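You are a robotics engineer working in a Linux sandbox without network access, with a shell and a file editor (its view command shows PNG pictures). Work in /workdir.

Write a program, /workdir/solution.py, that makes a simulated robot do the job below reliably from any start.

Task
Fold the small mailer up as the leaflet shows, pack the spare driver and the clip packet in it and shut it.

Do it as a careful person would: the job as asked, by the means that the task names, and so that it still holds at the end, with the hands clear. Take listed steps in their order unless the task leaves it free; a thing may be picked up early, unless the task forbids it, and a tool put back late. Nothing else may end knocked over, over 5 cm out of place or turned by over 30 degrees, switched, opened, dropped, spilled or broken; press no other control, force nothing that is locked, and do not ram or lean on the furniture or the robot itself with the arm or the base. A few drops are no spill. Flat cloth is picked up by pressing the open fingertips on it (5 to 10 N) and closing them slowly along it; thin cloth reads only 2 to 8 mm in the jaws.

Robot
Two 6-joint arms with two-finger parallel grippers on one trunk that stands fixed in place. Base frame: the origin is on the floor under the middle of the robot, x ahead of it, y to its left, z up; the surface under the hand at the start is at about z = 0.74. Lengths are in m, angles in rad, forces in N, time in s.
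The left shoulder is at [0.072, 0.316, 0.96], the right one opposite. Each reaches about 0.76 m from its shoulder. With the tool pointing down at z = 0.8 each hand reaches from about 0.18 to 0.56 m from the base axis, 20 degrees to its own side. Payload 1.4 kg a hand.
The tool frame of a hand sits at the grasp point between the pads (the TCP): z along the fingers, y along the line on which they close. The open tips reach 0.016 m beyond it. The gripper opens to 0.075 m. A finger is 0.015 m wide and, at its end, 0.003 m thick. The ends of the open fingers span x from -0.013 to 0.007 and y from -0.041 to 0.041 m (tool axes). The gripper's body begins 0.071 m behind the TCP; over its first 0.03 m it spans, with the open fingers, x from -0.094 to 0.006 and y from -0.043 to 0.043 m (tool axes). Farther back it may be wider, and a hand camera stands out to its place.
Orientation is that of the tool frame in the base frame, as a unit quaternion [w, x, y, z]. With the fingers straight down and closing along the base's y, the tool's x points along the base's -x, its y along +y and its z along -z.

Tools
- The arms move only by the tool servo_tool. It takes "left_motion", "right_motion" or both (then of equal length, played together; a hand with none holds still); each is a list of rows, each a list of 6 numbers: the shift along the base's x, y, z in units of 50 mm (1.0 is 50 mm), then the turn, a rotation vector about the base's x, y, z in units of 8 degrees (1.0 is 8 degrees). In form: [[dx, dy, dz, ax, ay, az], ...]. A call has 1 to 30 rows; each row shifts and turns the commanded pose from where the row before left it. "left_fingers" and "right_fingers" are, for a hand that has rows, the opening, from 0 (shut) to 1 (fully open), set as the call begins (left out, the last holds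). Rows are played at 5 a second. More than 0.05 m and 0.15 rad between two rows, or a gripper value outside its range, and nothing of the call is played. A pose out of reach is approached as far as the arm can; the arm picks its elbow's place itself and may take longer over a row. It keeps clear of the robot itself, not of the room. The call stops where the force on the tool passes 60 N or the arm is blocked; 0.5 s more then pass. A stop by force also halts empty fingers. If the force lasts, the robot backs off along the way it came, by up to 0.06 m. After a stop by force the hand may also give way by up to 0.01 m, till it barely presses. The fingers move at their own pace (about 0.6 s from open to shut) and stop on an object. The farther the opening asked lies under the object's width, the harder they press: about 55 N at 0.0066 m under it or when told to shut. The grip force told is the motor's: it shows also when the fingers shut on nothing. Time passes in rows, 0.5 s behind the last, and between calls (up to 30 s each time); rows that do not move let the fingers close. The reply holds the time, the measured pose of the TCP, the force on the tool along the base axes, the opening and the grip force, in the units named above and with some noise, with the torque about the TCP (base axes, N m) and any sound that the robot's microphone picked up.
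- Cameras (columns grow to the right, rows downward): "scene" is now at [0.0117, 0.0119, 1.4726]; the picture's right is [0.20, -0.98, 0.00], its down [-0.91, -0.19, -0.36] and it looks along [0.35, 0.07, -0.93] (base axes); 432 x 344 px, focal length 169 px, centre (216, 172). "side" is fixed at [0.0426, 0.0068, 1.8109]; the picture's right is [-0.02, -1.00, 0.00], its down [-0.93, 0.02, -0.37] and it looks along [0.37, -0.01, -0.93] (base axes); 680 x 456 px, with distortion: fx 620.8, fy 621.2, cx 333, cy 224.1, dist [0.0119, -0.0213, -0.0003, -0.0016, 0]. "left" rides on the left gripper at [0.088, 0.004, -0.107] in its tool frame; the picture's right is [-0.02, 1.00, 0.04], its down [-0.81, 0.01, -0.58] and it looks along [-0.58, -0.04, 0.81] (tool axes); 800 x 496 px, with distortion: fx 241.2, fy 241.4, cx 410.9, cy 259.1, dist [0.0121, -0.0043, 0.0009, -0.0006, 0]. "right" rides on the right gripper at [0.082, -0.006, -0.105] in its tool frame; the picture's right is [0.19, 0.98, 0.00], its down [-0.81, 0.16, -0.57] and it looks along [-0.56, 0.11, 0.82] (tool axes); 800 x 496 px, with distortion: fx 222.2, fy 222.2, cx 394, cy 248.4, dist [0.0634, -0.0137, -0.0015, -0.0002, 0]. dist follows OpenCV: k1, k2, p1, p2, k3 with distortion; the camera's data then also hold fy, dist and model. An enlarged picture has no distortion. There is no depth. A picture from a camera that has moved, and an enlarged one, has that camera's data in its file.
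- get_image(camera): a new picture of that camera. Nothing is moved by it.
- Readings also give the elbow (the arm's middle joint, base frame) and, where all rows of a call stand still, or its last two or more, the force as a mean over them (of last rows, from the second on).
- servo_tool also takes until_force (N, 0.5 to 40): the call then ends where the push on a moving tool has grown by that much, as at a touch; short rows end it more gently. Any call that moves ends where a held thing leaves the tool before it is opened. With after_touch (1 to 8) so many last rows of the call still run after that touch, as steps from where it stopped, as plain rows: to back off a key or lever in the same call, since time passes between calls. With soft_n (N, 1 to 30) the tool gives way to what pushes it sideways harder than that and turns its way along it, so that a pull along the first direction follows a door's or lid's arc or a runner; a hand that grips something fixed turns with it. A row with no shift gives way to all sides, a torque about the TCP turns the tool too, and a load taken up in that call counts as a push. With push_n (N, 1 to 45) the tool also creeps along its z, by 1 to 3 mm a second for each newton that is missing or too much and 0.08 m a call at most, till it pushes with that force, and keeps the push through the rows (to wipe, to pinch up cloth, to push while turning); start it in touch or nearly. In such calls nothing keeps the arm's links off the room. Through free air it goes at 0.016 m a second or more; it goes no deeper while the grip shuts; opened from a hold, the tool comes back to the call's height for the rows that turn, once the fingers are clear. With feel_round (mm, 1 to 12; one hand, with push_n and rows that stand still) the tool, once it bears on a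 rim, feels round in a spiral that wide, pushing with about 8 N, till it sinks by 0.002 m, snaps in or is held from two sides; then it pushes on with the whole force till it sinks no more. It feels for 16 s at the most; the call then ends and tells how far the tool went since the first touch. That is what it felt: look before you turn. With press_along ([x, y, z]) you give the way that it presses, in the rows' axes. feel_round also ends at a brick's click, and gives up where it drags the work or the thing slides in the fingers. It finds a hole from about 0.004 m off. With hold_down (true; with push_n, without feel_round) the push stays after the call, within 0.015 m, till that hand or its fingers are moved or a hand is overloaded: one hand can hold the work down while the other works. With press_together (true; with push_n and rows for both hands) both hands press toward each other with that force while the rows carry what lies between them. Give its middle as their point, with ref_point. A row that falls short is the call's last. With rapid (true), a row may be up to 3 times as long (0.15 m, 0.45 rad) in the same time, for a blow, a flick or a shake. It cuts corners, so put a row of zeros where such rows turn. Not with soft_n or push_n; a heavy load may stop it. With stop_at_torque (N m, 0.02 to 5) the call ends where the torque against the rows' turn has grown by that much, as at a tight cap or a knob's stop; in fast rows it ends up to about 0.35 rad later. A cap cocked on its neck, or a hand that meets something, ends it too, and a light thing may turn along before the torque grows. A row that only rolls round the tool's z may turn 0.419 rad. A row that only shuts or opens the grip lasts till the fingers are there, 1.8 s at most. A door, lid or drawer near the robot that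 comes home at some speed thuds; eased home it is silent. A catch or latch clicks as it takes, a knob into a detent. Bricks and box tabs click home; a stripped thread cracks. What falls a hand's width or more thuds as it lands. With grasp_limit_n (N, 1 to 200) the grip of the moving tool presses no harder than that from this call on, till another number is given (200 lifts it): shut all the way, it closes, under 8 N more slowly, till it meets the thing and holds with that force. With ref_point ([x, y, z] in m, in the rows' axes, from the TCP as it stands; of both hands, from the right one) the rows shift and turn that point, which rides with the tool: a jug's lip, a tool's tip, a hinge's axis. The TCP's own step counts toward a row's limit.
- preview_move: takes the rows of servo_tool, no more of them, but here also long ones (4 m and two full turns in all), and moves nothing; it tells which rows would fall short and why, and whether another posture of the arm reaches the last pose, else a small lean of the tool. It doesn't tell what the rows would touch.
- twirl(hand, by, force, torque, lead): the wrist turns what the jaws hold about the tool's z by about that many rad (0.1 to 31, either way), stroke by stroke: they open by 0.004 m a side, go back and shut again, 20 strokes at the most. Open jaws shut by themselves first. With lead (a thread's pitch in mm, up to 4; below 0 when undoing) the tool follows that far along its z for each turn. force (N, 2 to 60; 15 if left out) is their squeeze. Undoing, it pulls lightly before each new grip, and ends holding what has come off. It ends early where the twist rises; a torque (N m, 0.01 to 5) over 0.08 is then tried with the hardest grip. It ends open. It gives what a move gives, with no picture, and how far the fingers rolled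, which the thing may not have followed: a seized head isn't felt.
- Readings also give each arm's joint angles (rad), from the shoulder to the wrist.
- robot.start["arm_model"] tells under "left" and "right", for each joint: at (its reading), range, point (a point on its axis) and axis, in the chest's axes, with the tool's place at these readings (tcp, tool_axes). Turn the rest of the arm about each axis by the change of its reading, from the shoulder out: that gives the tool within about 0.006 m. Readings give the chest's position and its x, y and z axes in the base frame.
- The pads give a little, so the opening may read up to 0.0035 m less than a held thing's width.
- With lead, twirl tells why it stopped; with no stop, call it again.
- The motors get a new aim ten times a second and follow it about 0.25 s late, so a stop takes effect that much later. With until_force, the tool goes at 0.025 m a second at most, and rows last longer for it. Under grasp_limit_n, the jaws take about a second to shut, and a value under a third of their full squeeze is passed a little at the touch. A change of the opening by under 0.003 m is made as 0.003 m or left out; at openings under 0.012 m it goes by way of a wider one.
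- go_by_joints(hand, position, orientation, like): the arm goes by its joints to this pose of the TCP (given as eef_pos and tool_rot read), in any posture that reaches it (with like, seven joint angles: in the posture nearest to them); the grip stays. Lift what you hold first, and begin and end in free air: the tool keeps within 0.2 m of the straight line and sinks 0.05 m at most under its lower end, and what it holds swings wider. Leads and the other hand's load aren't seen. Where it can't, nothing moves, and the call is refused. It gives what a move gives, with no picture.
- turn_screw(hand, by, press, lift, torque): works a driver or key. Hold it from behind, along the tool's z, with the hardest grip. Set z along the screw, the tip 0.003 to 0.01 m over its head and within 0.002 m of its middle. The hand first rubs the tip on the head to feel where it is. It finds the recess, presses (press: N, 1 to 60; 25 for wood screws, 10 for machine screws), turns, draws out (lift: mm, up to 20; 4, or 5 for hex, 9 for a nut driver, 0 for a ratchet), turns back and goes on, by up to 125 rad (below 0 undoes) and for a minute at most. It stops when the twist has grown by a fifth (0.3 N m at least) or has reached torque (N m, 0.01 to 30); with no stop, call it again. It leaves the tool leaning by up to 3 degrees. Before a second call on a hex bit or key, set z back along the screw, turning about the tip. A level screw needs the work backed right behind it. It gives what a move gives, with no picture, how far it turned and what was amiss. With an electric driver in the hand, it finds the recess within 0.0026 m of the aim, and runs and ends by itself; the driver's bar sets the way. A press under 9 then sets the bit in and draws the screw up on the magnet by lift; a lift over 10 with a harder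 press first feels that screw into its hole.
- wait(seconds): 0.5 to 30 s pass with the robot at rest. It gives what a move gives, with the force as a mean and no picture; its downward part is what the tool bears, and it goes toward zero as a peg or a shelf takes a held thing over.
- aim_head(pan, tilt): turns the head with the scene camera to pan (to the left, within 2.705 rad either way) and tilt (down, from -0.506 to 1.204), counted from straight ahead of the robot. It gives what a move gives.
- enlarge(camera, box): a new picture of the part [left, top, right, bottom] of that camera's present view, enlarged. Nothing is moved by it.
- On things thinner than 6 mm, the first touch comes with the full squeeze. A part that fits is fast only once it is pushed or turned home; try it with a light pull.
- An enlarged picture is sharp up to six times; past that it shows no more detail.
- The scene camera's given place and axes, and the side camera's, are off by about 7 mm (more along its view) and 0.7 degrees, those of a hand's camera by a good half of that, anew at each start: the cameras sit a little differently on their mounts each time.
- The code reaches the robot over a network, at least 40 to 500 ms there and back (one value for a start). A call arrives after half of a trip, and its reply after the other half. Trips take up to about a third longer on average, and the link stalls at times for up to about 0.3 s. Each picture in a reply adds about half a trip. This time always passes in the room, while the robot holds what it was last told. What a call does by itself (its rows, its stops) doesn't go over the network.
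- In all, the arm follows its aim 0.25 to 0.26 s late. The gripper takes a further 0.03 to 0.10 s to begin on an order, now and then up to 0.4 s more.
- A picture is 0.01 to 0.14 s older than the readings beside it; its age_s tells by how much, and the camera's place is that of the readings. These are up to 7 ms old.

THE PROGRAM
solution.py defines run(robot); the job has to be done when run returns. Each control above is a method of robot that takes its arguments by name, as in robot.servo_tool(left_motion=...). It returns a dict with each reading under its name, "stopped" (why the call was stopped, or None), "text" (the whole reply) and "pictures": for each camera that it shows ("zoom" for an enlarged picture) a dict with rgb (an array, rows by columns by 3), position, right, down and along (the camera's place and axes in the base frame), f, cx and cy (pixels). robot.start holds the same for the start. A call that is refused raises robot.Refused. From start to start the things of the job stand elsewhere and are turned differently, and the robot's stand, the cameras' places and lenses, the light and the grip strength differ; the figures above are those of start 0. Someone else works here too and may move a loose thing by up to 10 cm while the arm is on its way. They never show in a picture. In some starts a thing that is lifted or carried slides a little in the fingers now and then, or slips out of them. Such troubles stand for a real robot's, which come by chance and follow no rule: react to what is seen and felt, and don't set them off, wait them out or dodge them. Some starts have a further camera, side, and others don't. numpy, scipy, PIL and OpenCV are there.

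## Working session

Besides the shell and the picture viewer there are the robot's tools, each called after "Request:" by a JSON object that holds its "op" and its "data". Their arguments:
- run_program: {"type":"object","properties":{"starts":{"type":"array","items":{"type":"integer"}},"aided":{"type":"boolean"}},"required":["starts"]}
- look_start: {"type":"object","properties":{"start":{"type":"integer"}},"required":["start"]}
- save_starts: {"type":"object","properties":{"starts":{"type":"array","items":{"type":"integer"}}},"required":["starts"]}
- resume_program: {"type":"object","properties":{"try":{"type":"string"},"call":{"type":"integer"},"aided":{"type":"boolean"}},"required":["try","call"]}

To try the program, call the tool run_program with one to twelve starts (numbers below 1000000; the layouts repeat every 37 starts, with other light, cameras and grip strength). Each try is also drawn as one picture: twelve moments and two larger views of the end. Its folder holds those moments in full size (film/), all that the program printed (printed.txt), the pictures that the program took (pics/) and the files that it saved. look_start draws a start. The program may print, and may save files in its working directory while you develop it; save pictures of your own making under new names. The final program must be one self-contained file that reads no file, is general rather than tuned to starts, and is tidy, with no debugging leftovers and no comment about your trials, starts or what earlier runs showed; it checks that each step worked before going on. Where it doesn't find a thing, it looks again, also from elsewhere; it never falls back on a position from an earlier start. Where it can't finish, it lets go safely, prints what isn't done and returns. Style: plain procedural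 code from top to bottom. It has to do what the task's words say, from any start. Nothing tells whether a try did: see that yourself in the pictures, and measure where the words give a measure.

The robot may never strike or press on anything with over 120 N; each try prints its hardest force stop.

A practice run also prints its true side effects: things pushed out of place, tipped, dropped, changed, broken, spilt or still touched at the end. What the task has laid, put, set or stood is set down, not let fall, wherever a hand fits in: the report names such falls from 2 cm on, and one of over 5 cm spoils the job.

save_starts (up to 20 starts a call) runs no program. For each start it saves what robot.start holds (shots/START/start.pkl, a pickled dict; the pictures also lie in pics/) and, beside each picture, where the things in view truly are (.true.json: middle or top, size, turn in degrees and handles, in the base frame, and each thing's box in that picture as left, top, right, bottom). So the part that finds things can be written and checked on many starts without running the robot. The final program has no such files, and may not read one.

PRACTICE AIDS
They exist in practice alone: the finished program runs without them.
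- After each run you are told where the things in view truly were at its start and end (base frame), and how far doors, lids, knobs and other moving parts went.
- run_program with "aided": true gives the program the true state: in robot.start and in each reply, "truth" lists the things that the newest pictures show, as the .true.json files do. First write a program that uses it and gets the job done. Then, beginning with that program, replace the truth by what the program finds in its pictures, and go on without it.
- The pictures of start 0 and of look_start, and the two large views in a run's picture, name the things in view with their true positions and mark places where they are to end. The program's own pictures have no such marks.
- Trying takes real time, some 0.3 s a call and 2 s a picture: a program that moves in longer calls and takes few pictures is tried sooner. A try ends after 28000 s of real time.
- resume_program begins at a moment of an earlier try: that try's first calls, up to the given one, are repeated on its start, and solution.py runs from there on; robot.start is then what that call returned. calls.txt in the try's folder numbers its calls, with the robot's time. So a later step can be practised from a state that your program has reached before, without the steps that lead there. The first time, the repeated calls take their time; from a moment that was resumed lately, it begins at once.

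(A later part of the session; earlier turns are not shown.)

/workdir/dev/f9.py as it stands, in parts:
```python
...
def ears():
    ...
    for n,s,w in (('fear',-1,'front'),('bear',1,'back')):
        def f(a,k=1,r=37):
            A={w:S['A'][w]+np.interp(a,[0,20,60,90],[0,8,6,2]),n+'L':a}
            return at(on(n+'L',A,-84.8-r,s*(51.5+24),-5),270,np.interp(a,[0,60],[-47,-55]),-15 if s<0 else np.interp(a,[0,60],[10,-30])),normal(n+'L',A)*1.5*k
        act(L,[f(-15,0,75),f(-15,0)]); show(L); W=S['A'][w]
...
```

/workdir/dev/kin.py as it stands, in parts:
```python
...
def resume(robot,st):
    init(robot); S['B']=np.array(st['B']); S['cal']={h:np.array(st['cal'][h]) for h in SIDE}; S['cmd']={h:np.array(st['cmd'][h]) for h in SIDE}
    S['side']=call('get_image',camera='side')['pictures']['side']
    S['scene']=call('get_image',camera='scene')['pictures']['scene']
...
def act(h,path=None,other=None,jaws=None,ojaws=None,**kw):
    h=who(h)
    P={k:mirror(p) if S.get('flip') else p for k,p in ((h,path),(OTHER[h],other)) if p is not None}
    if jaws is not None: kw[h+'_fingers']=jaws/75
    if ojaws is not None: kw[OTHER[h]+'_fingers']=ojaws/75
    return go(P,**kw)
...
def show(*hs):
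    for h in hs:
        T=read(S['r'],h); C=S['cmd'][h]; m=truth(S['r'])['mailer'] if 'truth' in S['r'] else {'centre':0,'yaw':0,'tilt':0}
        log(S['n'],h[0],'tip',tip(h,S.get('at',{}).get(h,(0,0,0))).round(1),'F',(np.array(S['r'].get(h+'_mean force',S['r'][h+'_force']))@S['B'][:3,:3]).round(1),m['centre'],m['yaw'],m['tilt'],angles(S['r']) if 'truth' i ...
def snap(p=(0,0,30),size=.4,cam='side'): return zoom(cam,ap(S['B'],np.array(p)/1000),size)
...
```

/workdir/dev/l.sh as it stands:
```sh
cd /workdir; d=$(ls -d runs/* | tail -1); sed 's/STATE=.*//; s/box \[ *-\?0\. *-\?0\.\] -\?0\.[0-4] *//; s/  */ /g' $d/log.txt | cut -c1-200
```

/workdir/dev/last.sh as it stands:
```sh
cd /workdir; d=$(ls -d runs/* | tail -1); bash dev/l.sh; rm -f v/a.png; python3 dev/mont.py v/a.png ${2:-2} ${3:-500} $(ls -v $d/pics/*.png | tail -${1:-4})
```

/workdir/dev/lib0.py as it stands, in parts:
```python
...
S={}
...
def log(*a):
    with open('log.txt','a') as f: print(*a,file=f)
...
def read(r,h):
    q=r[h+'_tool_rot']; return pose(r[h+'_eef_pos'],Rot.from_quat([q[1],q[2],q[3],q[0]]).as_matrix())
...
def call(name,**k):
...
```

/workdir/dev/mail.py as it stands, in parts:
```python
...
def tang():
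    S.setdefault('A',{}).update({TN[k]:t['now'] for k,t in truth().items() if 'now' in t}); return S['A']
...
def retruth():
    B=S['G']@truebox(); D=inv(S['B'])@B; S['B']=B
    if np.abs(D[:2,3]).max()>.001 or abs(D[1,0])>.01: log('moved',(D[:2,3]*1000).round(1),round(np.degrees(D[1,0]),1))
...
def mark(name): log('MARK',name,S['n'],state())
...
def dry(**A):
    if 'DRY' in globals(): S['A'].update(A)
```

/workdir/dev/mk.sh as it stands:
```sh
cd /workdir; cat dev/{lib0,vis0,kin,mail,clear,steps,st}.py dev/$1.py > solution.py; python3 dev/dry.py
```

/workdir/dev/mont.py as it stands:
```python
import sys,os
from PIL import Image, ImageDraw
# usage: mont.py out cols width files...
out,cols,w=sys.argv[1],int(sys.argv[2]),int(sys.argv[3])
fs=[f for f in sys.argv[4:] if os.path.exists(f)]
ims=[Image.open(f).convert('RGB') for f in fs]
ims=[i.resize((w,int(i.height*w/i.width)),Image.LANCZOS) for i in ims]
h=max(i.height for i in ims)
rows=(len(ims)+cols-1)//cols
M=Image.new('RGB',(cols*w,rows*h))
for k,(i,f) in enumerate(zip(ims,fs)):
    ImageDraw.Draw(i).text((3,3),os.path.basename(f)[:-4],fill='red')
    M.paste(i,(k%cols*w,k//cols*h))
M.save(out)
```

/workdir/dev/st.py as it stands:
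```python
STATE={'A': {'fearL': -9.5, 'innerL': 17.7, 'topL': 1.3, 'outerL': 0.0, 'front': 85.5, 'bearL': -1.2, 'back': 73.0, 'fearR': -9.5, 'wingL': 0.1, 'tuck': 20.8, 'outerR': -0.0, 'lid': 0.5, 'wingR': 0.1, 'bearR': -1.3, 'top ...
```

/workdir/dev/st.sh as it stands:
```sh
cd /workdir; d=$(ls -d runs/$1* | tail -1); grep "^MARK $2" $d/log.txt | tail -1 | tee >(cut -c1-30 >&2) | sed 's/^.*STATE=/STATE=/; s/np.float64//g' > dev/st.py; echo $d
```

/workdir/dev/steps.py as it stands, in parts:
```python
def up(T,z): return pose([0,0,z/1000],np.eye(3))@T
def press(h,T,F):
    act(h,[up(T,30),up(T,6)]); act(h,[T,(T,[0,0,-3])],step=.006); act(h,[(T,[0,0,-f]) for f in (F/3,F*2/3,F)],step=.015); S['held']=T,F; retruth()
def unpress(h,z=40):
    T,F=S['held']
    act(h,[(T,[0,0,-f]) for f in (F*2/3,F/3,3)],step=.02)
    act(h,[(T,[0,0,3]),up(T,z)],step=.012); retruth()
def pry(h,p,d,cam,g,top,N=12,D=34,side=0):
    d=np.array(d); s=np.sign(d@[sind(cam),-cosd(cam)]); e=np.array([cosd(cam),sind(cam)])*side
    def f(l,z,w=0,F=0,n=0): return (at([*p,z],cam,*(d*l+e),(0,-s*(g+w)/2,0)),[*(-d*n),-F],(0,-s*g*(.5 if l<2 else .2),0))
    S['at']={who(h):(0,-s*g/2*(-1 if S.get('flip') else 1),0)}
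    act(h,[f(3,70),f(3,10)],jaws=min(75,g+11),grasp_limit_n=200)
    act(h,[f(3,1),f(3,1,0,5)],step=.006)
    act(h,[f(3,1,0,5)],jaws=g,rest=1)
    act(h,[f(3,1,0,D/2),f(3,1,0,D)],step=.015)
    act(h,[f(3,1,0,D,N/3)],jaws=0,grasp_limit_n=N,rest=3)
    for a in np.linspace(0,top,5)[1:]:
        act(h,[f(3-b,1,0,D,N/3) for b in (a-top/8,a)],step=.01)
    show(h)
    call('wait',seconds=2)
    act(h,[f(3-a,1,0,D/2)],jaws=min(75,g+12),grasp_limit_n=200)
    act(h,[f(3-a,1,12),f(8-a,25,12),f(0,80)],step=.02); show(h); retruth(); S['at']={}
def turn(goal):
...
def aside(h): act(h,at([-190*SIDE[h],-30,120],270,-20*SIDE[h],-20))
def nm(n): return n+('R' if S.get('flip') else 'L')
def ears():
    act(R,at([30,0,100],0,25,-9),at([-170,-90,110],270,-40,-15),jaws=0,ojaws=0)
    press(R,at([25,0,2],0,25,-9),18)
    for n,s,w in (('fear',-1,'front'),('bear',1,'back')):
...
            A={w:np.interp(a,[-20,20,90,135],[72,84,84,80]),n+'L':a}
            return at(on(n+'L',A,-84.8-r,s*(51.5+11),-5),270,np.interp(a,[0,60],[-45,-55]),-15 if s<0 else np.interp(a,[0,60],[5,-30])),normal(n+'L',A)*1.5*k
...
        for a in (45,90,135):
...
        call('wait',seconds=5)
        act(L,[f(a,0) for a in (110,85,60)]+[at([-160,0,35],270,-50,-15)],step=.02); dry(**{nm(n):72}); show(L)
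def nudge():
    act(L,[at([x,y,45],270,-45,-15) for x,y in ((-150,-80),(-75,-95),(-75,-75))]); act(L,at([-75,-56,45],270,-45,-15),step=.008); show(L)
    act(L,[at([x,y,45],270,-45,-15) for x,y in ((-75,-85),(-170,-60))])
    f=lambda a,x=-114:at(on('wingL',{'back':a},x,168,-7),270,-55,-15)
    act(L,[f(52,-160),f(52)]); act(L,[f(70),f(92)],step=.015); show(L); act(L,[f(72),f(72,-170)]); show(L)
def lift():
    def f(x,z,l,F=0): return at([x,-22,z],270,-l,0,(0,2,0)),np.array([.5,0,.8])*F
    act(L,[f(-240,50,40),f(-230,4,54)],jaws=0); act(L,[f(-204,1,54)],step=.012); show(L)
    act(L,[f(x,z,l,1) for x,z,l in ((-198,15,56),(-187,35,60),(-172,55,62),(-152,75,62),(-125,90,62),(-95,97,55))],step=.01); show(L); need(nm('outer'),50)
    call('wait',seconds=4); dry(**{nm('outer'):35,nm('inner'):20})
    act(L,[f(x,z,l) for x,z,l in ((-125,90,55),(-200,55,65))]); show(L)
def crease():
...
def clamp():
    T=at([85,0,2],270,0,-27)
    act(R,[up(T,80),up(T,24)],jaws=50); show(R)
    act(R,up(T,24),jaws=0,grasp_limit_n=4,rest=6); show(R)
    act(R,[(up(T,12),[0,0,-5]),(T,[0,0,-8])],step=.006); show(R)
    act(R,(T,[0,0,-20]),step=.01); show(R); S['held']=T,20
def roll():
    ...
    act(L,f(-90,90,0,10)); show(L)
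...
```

```bash
cd /workdir; bash dev/last.sh 3 3 500
```

```text
143 l [-68.3 -51.6 36. ] F[-0.1 -0. -0. ] g2.9 box [-0. -1.] -0.1 fearL=-9.5 front=90.1 bearL=-1.2 back=75.1 fearR=-9.5 tuck=20.8 lid=0.8 bearR=-1.3
144 l [-66.7 -50.3 39. ] F[-0.2 -0.1 0.6] g2.9 box [2. 3.] 0.3 2 front=87.1 back=73.7
146 l [-69.9 -54.6 95.6] F[ 0.3 -0.2 -1. ] g39.9 box [2. 2.] 0.2 front=85.6 back=73.0
moved [2.1 2.3] 0.2
150 l [-144.6 -24. 2.2] F[0.8 0.4 4.4] g74.8 
151 l [-144.6 -24.1 2.4] F[0.1 0.4 4.2] g66.8 box [-1. -0.] -0.1 
152 l [-145.7 -25.1 0.2] F[ 0.7 -0.1 35.1] g66.8 box [-1. -0.] -0.1 
153 l [-143.8 -25.3 0.4] F[-1.8 -0. 32.9] g65.7 box [-2. -0.] -0.2 
154 l [-143.3 -25.3 0.1] F[-6.1 2.1 32.7] g64.0 box [-2. -0.] -0.2 innerL=4.9 topL=4.2
155 l [-143.1 -26.5 0.1] F[-6.2 0.3 31. ] g63.4 box [-2. -0.] -0.2 innerL=10.9 topL=8.8
156 l [-143.8 -27. -0. ] F[-4.3 2.3 33.4] g62.8 box [-2. -0.] 0.0 innerL=20.6 topL=10.5
157 l [-142.3 -25.2 1.5] F[-5.3 0.8 33.1] g61.3 box [-2. 1.] 0.5 innerL=37.1 topL=5.9
160 l [-142.9 -23.2 81.6] F[1. 2.2 0.7] g74.8 box [-2. 1.] 0.7 innerL=17.7 topL=1.3
moved [-2.1 1.3] 0.7
163 r [143.5 -26.5 2.7] F[-0.4 0.5 3.9] g74.5 
164 r [142.9 -26.7 2.6] F[-0.3 -0.6 3.1] g66.6 
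165 r [143.5 -28.3 0.1] F[-3.1 1.6 30.5] g66.6 
166 r [140.7 -28.4 0.2] F[ 2. 1.9 31.8] g66.4 
167 r [140.8 -28.8 0.2] F[ 5.5 2.9 31.5] g65.9 topR=4.2 innerR=4.8
168 r [141. -28.9 0. ] F[ 6.5 1.3 31.2] g65.3 topR=9.0 innerR=10.7
169 r [140.9 -28.3 0.6] F[ 6.2 0.6 31.7] g64.5 topR=11.6 innerR=19.5
170 r [140.3 -26.8 2. ] F[ 4.8 3.5 33. ] g62.6 box [1. 3.] -1.2 topR=2.6 innerR=41.1
173 r [141.1 -22.2 84.9] F[-0.6 2.5 0. ] g75.0 box [1. 3.] -1.2 topR=1.3 innerR=18.9
moved [1.3 2.6] -1.2
MARK spry 174 
176 r [22.6 2.6 15.8] F[1.1 0. 1.8] g0.0 
177 r [27.5 -2.8 4.5] F[-0.3 0.4 1.6] g0.0 
178 r [26.6 -1.6 6.5] F[-1.7 1.8 16.8] g0.0 
179 l [-120.6 -75.9 28.5] F[-0.8 0.6 0.7] g0.0 
180 l [-116.5 -41.9 28.1] F[-4.3 -9.1 4.7] g0.0 fearL=23.2 front=97.4
181 l [-97.1 -37.7 27.4] F[-4.4 -5.8 2.2] g0.0 box [3. 5.] -3.0 1 topL=2.5 outerL=-3.3 front=102.6 outerR=1.1
182 l [-72.1 -48.9 24.9] F[-6.5 -2.8 1.3] g0.0 box [4. 5.] -3.0 1 topL=4.0 outerL=-5.2 front=106.0
184 l [-159.2 -5.2 36.2] F[ 0.7 -0.1 -0.7] g0.0 box [3. 5.] -3.1 fearL=10.0 topL=1.3 outerL=-0.0 front=85.6 outerR=0.9
185 l [-123.2 73.9 25. ] F[-2.5 3.9 -1.3] g0.0 box [3. 5.] -3.2 
186 l [-110.3 20.3 24.7] F[-0.7 3.1 -2.9] g0.0 box [3. 5.] -3.2 bearL=0.1
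187 l [-86.4 11.3 29.5] F[-0.8 0.2 -0.4] g0.0 box [3. 5.] -3.2 
188 l [-62.7 32.4 39.6] F[-0.6 -0.1 0.2] g0.0 box [3. 5.] -3.2 
190 l [-161. -2. 35.5] F[ 0.1 2.4 -1.3] g0.0 box [3. 5.] -3.2 
191 r [31.4 -2.1 4.5] F[ 0.5 -1.1 2.9] g0.0 box [3. 5.] -3.2 
192 r [24.7 0.5 84.1] F[-1.8 2.3 -1. ] g0.0 box [3. 5.] -3.2 
moved [3.4 4.8] -3.2
196 l [-27.8 -3.2 12.4] F[-2.2 -1.8 0.8] g0.0 
197 l [-27.9 -3.7 3.1] F[-2.3 -3.4 3.5] g0.0 
198 l [-27.7 -1.3 5.8] F[-0.7 0.8 19.4] g0.0 
199 r [116.1 -74.6 32.7] F[ 1. -1. 1.] g0.0 
200 r [114.1 -43.8 33.9] F[ 6.3 -4.6 3.7] g0.0 front=102.0 fearR=17.4 outerR=-1.5
201 r [ 94.6 -31. 33.3] F[ 9.8 -4. 7.7] g0.0 box [-6. 8.] 5.3 fearL=9.1 front=102.7
202 r [ 81.8 -36. 30.3] F[15.1 -2.7 6.5] g0.0 box [-6. 8.] 5.3 1 fearL=8.4
204 r [157.3 -0.8 37.8] F[-0.9 -1.1 -0.5] g0.0 box [-6. 8.] 5.4 fearL=7.6 front=85.7 fearR=4.3 outerR=-0.0
205 r [118.3 76.2 26.7] F[ 0.7 3.9 -0.8] g0.0 box [-6. 8.] 5.4 
206 r [107.7 23.9 28.4] F[ 0. 1.3 -0.1] g0.0 box [-6. 8.] 5.4 
207 r [82.9 17.8 35.7] F[ 1.4 -1. 0. ] g0.0 box [-6. 8.] 5.4 
208 r [57.9 36.8 41.1] F[ 0.7 -3.1 2.8] g0.0 box [-6. 8.] 5.4 
210 r [156.9 1. 36.6] F[-0.7 -0.4 -1.9] g0.0 box [-6. 8.] 5.4 
212 r [ 72.3 -52.3 51.1] F[ 0.2 -1.1 0.1] g0.0 box [-6. 8.] 5.4 
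215 r [110.8 57. 119. ] F[-0. 2. -0.9] g0.0 box [-6. 8.] 5.3 
216 r [168. 97.5 112.6] F[-0.3 1.7 -1.5] g0.0 box [-6. 8.] 5.4 
MARK ears 217 
219 r [202. -20.8 3. ] F[ 1.4 2.4 -0.6] g0.0 box [-6. 8.] 5.4 
220 r [ 89.2 -19.4 104.4] F[ 0.8 0.8 -0.7] g0.0 box [-6. 8.] 5.4 topR=-1.4
222 r [197.7 -18.2 60.8] F[-1.3 -1.6 -0.5] g0.0 box [-6. 8.] 5.4 
223 l [-33.3 1.7 3.6] F[-2.2 -1.1 2.1] g0.0 box [-6. 8.] 5.4 
224 l [-29.6 -2.1 78.9] F[-1.2 -3.1 -1.9] g0.0 box [-6. 9.] 5.4 
moved [-6.1 8.6] 5.4
228 r [134.1 -3.5 39.8] F[ 0.5 -0.4 0.7] g0.0 
229 r [141.9 -3.9 20.2] F[ 1.9 -1.8 0.5] g0.0 
230 r [141.8 -3.8 20.3] F[ 0.9 -0.6 0.4] g0.0 
233 r [127.1 -5. 111.8] F[ 2.6 -4.2 -1.5] g30.0 
MARK crease 234 
235 l [-88. -0.8 29.7] F[-1. -1.5 2.5] g50.2 
236 l [-88.9 -1.4 27.2] F[-0. 0.2 0.2] g0.0 
237 l [-95.8 -16.3 3.4] F[-2. -1.6 13.2] g0.0 
238 l [-93.9 -15.4 5.1] F[-0.6 -1.8 25.6] g0.0 
MARK clamp 239 
240 r [107.2 -4.9 45.1] F[-0.9 0.7 -2.2] g44.1 
241 r [79.7 -4. 50.1] F[-0. -0.4 -0.2] g44.1 
242 r [76.3 -2.2 50.2] F[ 0. 0. -1.7] g44.1 
243 r [83.8 -8.8 40. ] F[1.3 0.8 0.7] g44.1 
244 r [82.8 -7.8 31.4] F[ 1. -1.6 0.6] g44.1 
245 r [81.4 -6.2 22.4] F[-1.1 3.1 -1.2] g44.1 
246 r [74.5 -2.8 22.4] F[ 1.6 -0.6 0.5] g31.9 
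247 r [73.6 -2.8 23. ] F[ 1. -0.6 0.8] g19.9 
248 r [91.9 -1.5 22.3] F[ 0.7 -0.9 0.2] g0.0 
249 r [81.8 -1.8 22.4] F[ 0. 0.2 -0.1] g35.1 
250 r [82.2 -2. 91.9] F[-0.6 2.1 -1.2] g35.1 
MARK roll 252 
```

View /workdir/v/a.png

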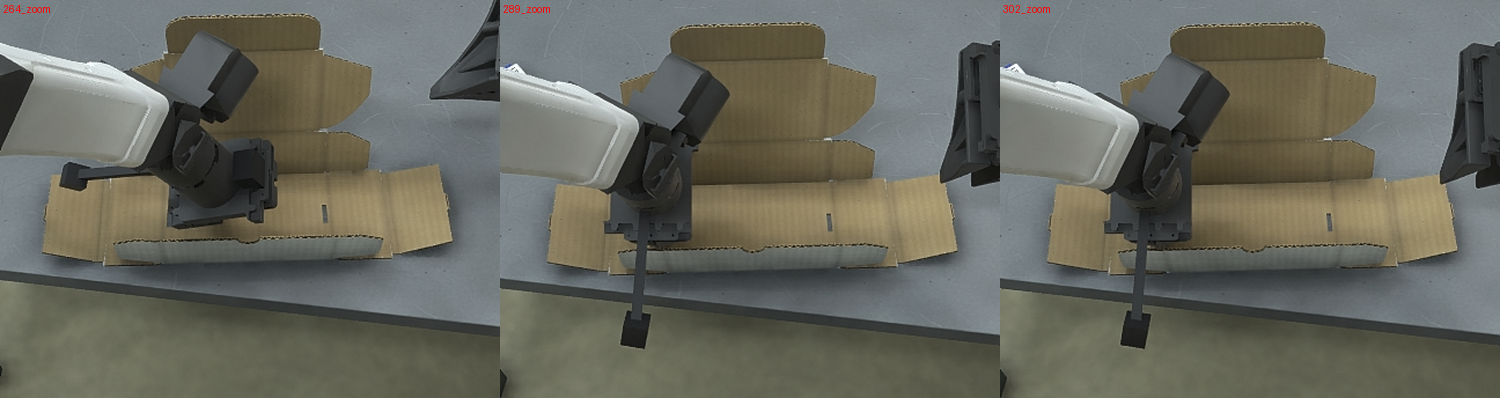

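```bash
cd /workdir; bash dev/st.sh 048 spry; python3 - <<'E'
s=open('dev/steps.py').read()
s=s.replace("def f(a,k=1,r=37):","def f(a,k=1,r=34):").replace("s*(51.5+24),-5)","s*(51.5+11),-5)").replace("[74,86,84,76]","[72,84,84,80]")
s=s.replace("dry(**{nm(n):a}); act(L,[f(a-30),f(a-15),f(a)],step=.012); show(L)","dry(**{nm(n):a}); act(L,[f(a-30),f(a-15),f(a)],step=.012); show(L); need(nm(n),a-22)")
s=s.replace("act(L,[up(f(-20,0,75)[0],15),up(f(-20,0)[0],8)]); show(L)","act(L,[up(f(-25,0,75)[0],25),up(f(-25,0)[0],6)])")
s=s.replace("act(h,[up(T,30),up(T,6)]); show(h); act(h,[T,(T,[0,0,-3])],step=.006); show(h); act(h,[(T,[0,0,-f]) for f in (F/3,F*2/3,F)],step=.015); show(h);","act(h,[up(T,30),up(T,6)]); act(h,[T,(T,[0,0,-3])],step=.006); act(h,[(T,[0,0,-f]) for f in (F/3,F*2/3,F)],step=.015);")
s=s.replace("for f in (F*2/3,F/3,3)],step=.02); show(h)","for f in (F*2/3,F/3,3)],step=.02)").replace("up(T,z)],step=.012); show(h); retruth()","up(T,z)],step=.012); retruth()")
a=s.index("    act(h,[f(3,70)"); b=s.index("    call('wait',seconds=2)")
s=s[:a]+s[a:b].replace("; show(h)","")+"    show(h)\n"+s[b:]
s+='''def need(k,v):
    if 'DRY' not in globals() and tang()[k]<v: log('FAILED',k,tang()[k]); snap((0,0,40),.5); raise SystemExit
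'''
s=s.replace("(-95,97,55))],step=.01); show(L)","(-95,97,55))],step=.01); show(L); need(nm('outer'),50)")
open('dev/steps.py','w').write(s)
E
cat > dev/f13.py <<'E'
def run(robot):
    resume(robot,STATE)
    S['flip']=False; ears(); unpress(R,80); aside(R); aside(L)
    S['flip']=True; ears(); nudge(); snap((0,0,40),.5); mark('ears')
    lift(); unpress(R,80); aside(R); crease(); aside(L); mark('crease')
    clamp(); snap((0,0,40),.5); mark('clamp')
    roll(); aside(L); snap((0,0,40),.5); mark('roll')
E
bash dev/mk.sh f13 | grep -v "HIT.*'f:"
```

```text
runs/048_start14
HIT 188 left {'b:innerL': (3, 0)}
HIT 191 left {'b:innerL': (3, 2)}
HIT 202 right {'b:innerR': (7, 0)}
HIT 205 right {'b:innerR': (7, 2)}
HIT 208 right {'b:innerR': (2, 0)}
HIT 209 right {'b:innerR': (8, 0)}
HIT 211 right {'b:innerR': (2, 2)}
calls 253MARK spry 174 STATE={'A': {'fe
```

Request:
{"op": "resume_program", "data": {"try": "048_start14", "call": 174, "aided": true}}

```text
start 14: the program ran to its end; ended at 476 s after 79 calls; force stops 0; side effects: spares is still touched; spares left front ear is still touched; spares left side is still touched; picture: runs/049_start14/film.png
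truly, at the start (base frame, m): small mailer middle [0.47, -0.174, 0.742], turned 15.0 degrees; spare driver middle [0.607, 0.267, 0.75], turned -141.0 degrees; small mailer inside top [0.469, -0.17, 0.743], turned 15.0 degrees; clip packet middle [0.373, -0.358, 0.748], turned -50.0 degrees; small mailer left outer wall middle [0.357, -0.204, 0.742], turned to -0.0 degrees (shut 90.0, open 0.0); small mailer left wall top middle [0.325, -0.212, 0.742], turned to -0.0 degrees (shut 90.0, open 0.0); small mailer left front ear middle [0.387, -0.278, 0.742], turned to -0.0 degrees (shut 90.0, open 0.0); small mailer left inner wall middle [0.295, -0.22, 0.742], turned to -0.0 degrees (shut 90.0, open 0.0); small mailer left back ear middle [0.346, -0.125, 0.742], turned to 0.0 degrees (shut 90.0, open 0.0); small mailer front wall middle [0.491, -0.252, 0.742], turned to 0.0 degrees (shut 90.0, open 0.0); small mailer back wall middle [0.45, -0.096, 0.742], turned to -0.0 degrees (shut 90.0, open 0.0); small mailer left lid wing middle [0.335, -0.044, 0.742], turned to 0.0 degrees (shut 90.0, open 0.0); small mailer lid middle [0.43, -0.02, 0.742], turned to -0.0 degrees (shut 90.0, open 0.0); small mailer right front ear middle [0.594, -0.223, 0.742], turned to -0.0 degrees (shut 90.0, open 0.0); small mailer right outer wall middle [0.584, -0.144, 0.742], turned to -0.0 degrees (shut 90.0, open 0.0); small mailer right back ear middle [0.554, -0.07, 0.742], turned to 0.0 degrees (shut 90.0, open 0.0)
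truly, at the end (base frame, m): small mailer middle [0.423, 0.004, 0.742], turned -91.0 degrees; spare driver middle [0.607, 0.267, 0.75], turned -141.0 degrees; small mailer inside top [0.427, 0.003, 0.743], turned -91.0 degrees; clip packet middle [0.373, -0.358, 0.748], turned -50.0 degrees; small mailer left front ear middle [0.397, 0.09, 0.769], turned to 89.0 degrees (shut 90.0, open 0.0); small mailer left outer wall middle [0.426, 0.121, 0.742], turned to 0.0 degrees (shut 90.0, open 0.0); small mailer left back ear middle [0.464, 0.095, 0.774], turned to 69.3 degrees (shut 90.0, open 0.0); small mailer left wall top middle [0.426, 0.153, 0.742], turned to 1.2 degrees (shut 90.0, open 0.0); small mailer left inner wall middle [0.427, 0.183, 0.751], turned to 17.7 degrees (shut 90.0, open 0.0); small mailer front wall middle [0.372, 0.005, 0.771], turned to 92.3 degrees (shut 90.0, open 0.0); small mailer back wall middle [0.483, 0.002, 0.77], turned to 72.8 degrees (shut 90.0, open 0.0); small mailer right inner wall middle [0.419, -0.135, 0.79], turned to 20.5 degrees (shut 90.0, open 0.0); small mailer left lid wing middle [0.508, 0.1, 0.845], turned to 0.0 degrees (shut 90.0, open 0.0); small mailer right wall top middle [0.419, -0.141, 0.759], turned to 70.9 degrees (shut 90.0, open 0.0); small mailer lid middle [0.506, 0.001, 0.845], turned to 0.1 degrees (shut 90.0, open 0.0); small mailer right lid wing middle [0.503, -0.097, 0.845], turned to 1.1 degrees (shut 90.0, open 0.0)
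truly, parts that move: small mailer left outer wall turns from 90 (shut) to 0 (open) degrees: -0 at the start, -0.2 to 1.6 on the way, 0 at the end; small mailer left wall top turns from 90 (shut) to 0 (open) degrees: -0 at the start, -0 to 10.5 on the way, 1.2 at the end; small mailer left front ear turns from 90 (shut) to 0 (open) degrees: -0 at the start, -9.5 to 137.6 on the way, 89 at the end; small mailer left inner wall turns from 90 (shut) to 0 (open) degrees: -0 at the start, -0 to 42.6 on the way, 17.7 at the end; small mailer left back ear turns from 90 (shut) to 0 (open) degrees: 0 at the start, -1.2 to 120.3 on the way, 69.3 at the end; small mailer front wall turns from 90 (shut) to 0 (open) degrees: 0 at the start, 0 to 92.8 on the way, 92.3 at the end; small mailer back wall turns from 90 (shut) to 0 (open) degrees: -0 at the start, -0 to 84.6 on the way, 72.8 at the end; small mailer left lid wing turns from 90 (shut) to 0 (open) degrees: 0 at the start, 0 to 0.1 on the way, 0 at the end
```

```bash
cd /workdir; bash dev/last.sh 3 3 500
```

```text
181 l [-112.6 -33.1 16. ] F[-1.1 -2. 1.1] g0.0 fearL=42.5 innerL=17.7 topL=1.3 front=89.0 bearL=-1.2 back=73.0 fearR=-9.5 tuck=20.8 bearR=-1.3 topR=1.3 innerR=18.9
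182 l [-91.1 -21.3 18.4] F[-2.5 -0.2 0.8] g0.0 fearL=79.1 front=87.6
183 l [-66. -28.8 17.1] F[-1.4 1.8 -1.3] g0.0 fearL=137.6 front=80.3
185 l [-160.9 -2.8 35.4] F[ 1.3 -3. 1.2] g0.0 fearL=80.0
187 l [-111.2 31.7 14.2] F[-0.4 3.2 -1.5] g0.0 bearL=49.1 back=77.8
188 l [-90.5 17.8 16.4] F[-1.2 0.2 0.3] g0.0 bearL=83.7
189 l [-69.3 29. 21.8] F[-2.7 -2.5 1. ] g0.0 bearL=119.2 back=70.0
191 l [-161.5 -1.9 34.3] F[ 1.5 -2.4 0.1] g0.0 bearL=69.4
201 r [110.8 -28.6 20.1] F[ 0.4 -1. 0.3] g0.0 front=82.8 fearR=52.0
202 r [ 87.7 -17.7 22.6] F[ 1.4 -0.1 0.7] g0.0 fearR=85.9
203 r [ 62.4 -27.1 21.2] F[ 0.8 -1. 0.6] g0.0 front=79.1 fearR=138.4
205 r [158.3 -0.7 38.5] F[-0.4 -0.2 -0.2] g0.0 fearR=80.5
207 r [108.4 37.1 19.4] F[ 0.8 3.3 -1.6] g0.0 back=81.1 bearR=48.1
208 r [87. 24. 22.1] F[ 1.3 -0.3 1.9] g0.0 back=78.7 bearR=88.3
209 r [62.3 31.7 24.6] F[ 0.6 -1.8 1.4] g0.0 back=67.3 bearR=130.5
211 r [158.8 0.3 36.3] F[-1.8 -0.6 -0.7] g0.0 bearR=75.8
213 r [ 72.9 -57.2 53.6] F[ 2.6 -4.2 4.4] g0.0 front=92.7
216 r [114.1 62.4 117.2] F[ 0.1 4. -1.1] g0.0 front=85.9 back=84.6 wingR=14.1
217 r [168.2 96.7 113.5] F[ 0.5 -2.7 -0.7] g0.0 back=77.4 wingR=1.1
MARK ears 218 
220 r [204. -21.7 4.7] F[0.7 1. 0. ] g0.0 
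221 r [ 91.8 -17.5 107.1] F[ 1.8 0. -0.3] g0.0 front=83.5 back=74.5 fearR=85.0 outerR=67.2 bearR=81.3 topR=9.7 innerR=35.6
223 r [199.8 -17.5 62.4] F[-2.8 -2.8 2.4] g0.0 fearR=80.5 outerR=35.7 topR=1.3 innerR=20.4
229 r [134.7 -4.3 39.6] F[ 0.4 -0.4 1.1] g2.3 box [-2. -1.] 0.2 tuck=16.7 outerR=37.9 bearR=75.7 topR=2.1 innerR=15.7
230 r [140. -2.5 25.4] F[ 2.3 -2.1 1.4] g2.3 box [-2. -1.] 0.2 outerR=18.5 topR=90.5
231 r [140. -2.2 25.5] F[ 0.7 -1.1 1.7] g2.3 box [-2. -1.] 0.2 
234 r [129.7 -5.1 112.6] F[-0.8 -0.3 -1.7] g30.2 box [-3. -1.] 0.0 outerR=29.1 topR=52.1 innerR=15.2
moved [-3.3 -1.4] 0.0
MARK crease 235 
236 l [-88.6 -3.2 29.3] F[ 1. -0.2 1.2] g50.2 
237 l [-88.4 -4.2 27.2] F[-0.1 -0.5 0.1] g2.7 box [-2. -1.] -1.1 fearL=89.0
238 l [-85.7 3.3 20.6] F[-1.1 -2.6 14. ] g2.7 box [-1. -1.] -1.0 outerL=1.6 front=92.8
239 l [-85.3 1.6 5.8] F[-0.1 0.4 20. ] g2.7 box [-1. -2.] -1.0 outerL=0.2
MARK clamp 240 
241 r [115.2 0.4 43. ] F[ 0.9 1.5 -0.5] g44.3 box [-1. -2.] -1.1 fearR=78.9 outerR=4.9 topR=100.2 innerR=32.0
242 r [93.3 -0.7 46.5] F[ 6.6 -3.6 2.7] g44.5 box [-2. -2.] -1.1 outerR=5.7 bearR=79.2 topR=108.1 innerR=33.7
243 r [92.6 -0.5 46.1] F[ 3.5 -0.6 0.6] g44.5 box [-2. -2.] -1.0 fearR=80.0
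244 r [91.4 -0.2 46.5] F[ 4.7 -3.3 3.5] g44.3 box [-2. -2.] -1.0 
245 r [90.9 -0.1 46.4] F[ 4.8 -5. 7.8] g44.3 box [-2. -2.] -1.0 
246 r [90.3 0.6 46.6] F[ 5.1 -6.2 15.8] g44.5 box [-2. -2.] -1.0 fearR=81.7
247 r [89.8 0.4 46.4] F[ 5.6 -7. 14.5] g32.8 box [-2. -2.] -1.0 fearR=82.8
248 r [82. 0.3 29. ] F[ 2.4 -2.6 4.1] g19.7 box [-2. -2.] -1.0 fearR=94.5 outerR=8.5 bearR=91.8 topR=123.2 innerR=36.7
249 r [90.4 1.8 29. ] F[ 0.2 -0.6 3.2] g2.1 box [-2. -2.] -1.0 outerR=7.6 innerR=37.4
250 r [76.7 2.2 29.8] F[ 0.2 -0.8 2.3] g35.3 box [-2. -2.] -1.0 fearR=88.8 outerR=-0.0 bearR=85.4 innerR=35.3
251 r [84.1 -1.7 91.8] F[-1. 0.9 -1.1] g35.3 box [-2. -2.] -1.0 fearR=85.4 outerR=13.5 bearR=75.8 topR=71.0 innerR=20.5
MARK roll 253 
```

```bash
cd /workdir && ls dev && wc -l dev/*.py
```

```text
clear.py
dry.py
e1.py
e2.py
e3.py
e4.py
e5.py
e6.py
e7.py
e8.py
e9.py
ecal.py
f1.py
f10.py
f11.py
f12.py
f13.py
f2.py
f3.py
f4.py
f5.py
f6.py
f7.py
f8.py
f9.py
g1.py
g2.py
g3.py
geo.py
k1.py
k1_4.pkl
k2.py
kin.py
l.sh
last.sh
lay.py
lib0.py
mail.py
mk.sh
mont.py
p1.py
p2.py
plan.py
rect.py
st.py
st.sh
st14.py
st16.py
st6.py
steps.py
tips.py
util.py
vis0.py
   22 dev/clear.py
   22 dev/dry.py
   21 dev/e1.py
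   13 dev/e2.py
   25 dev/e3.py
   19 dev/e4.py
   31 dev/e5.py
   21 dev/e6.py
   25 dev/e7.py
   21 dev/e8.py
   18 dev/e9.py
   37 dev/ecal.py
   20 dev/f1.py
   11 dev/f10.py
   31 dev/f11.py
   16 dev/f12.py
    7 dev/f13.py
   20 dev/f2.py
   19 dev/f3.py
   28 dev/f4.py
   29 dev/f5.py
   11 dev/f6.py
   23 dev/f7.py
   13 dev/f8.py
   26 dev/f9.py
   15 dev/g1.py
    7 dev/g2.py
   12 dev/g3.py
   14 dev/geo.py
   17 dev/k1.py
   34 dev/k2.py
  172 dev/kin.py
   12 dev/lay.py
   70 dev/lib0.py
   39 dev/mail.py
   14 dev/mont.py
    8 dev/p1.py
   12 dev/p2.py
   29 dev/plan.py
   27 dev/rect.py
    1 dev/st.py
    1 dev/st14.py
    1 dev/st16.py
    1 dev/st6.py
   86 dev/steps.py
   27 dev/tips.py
   17 dev/util.py
   66 dev/vis0.py
 1211 total
```

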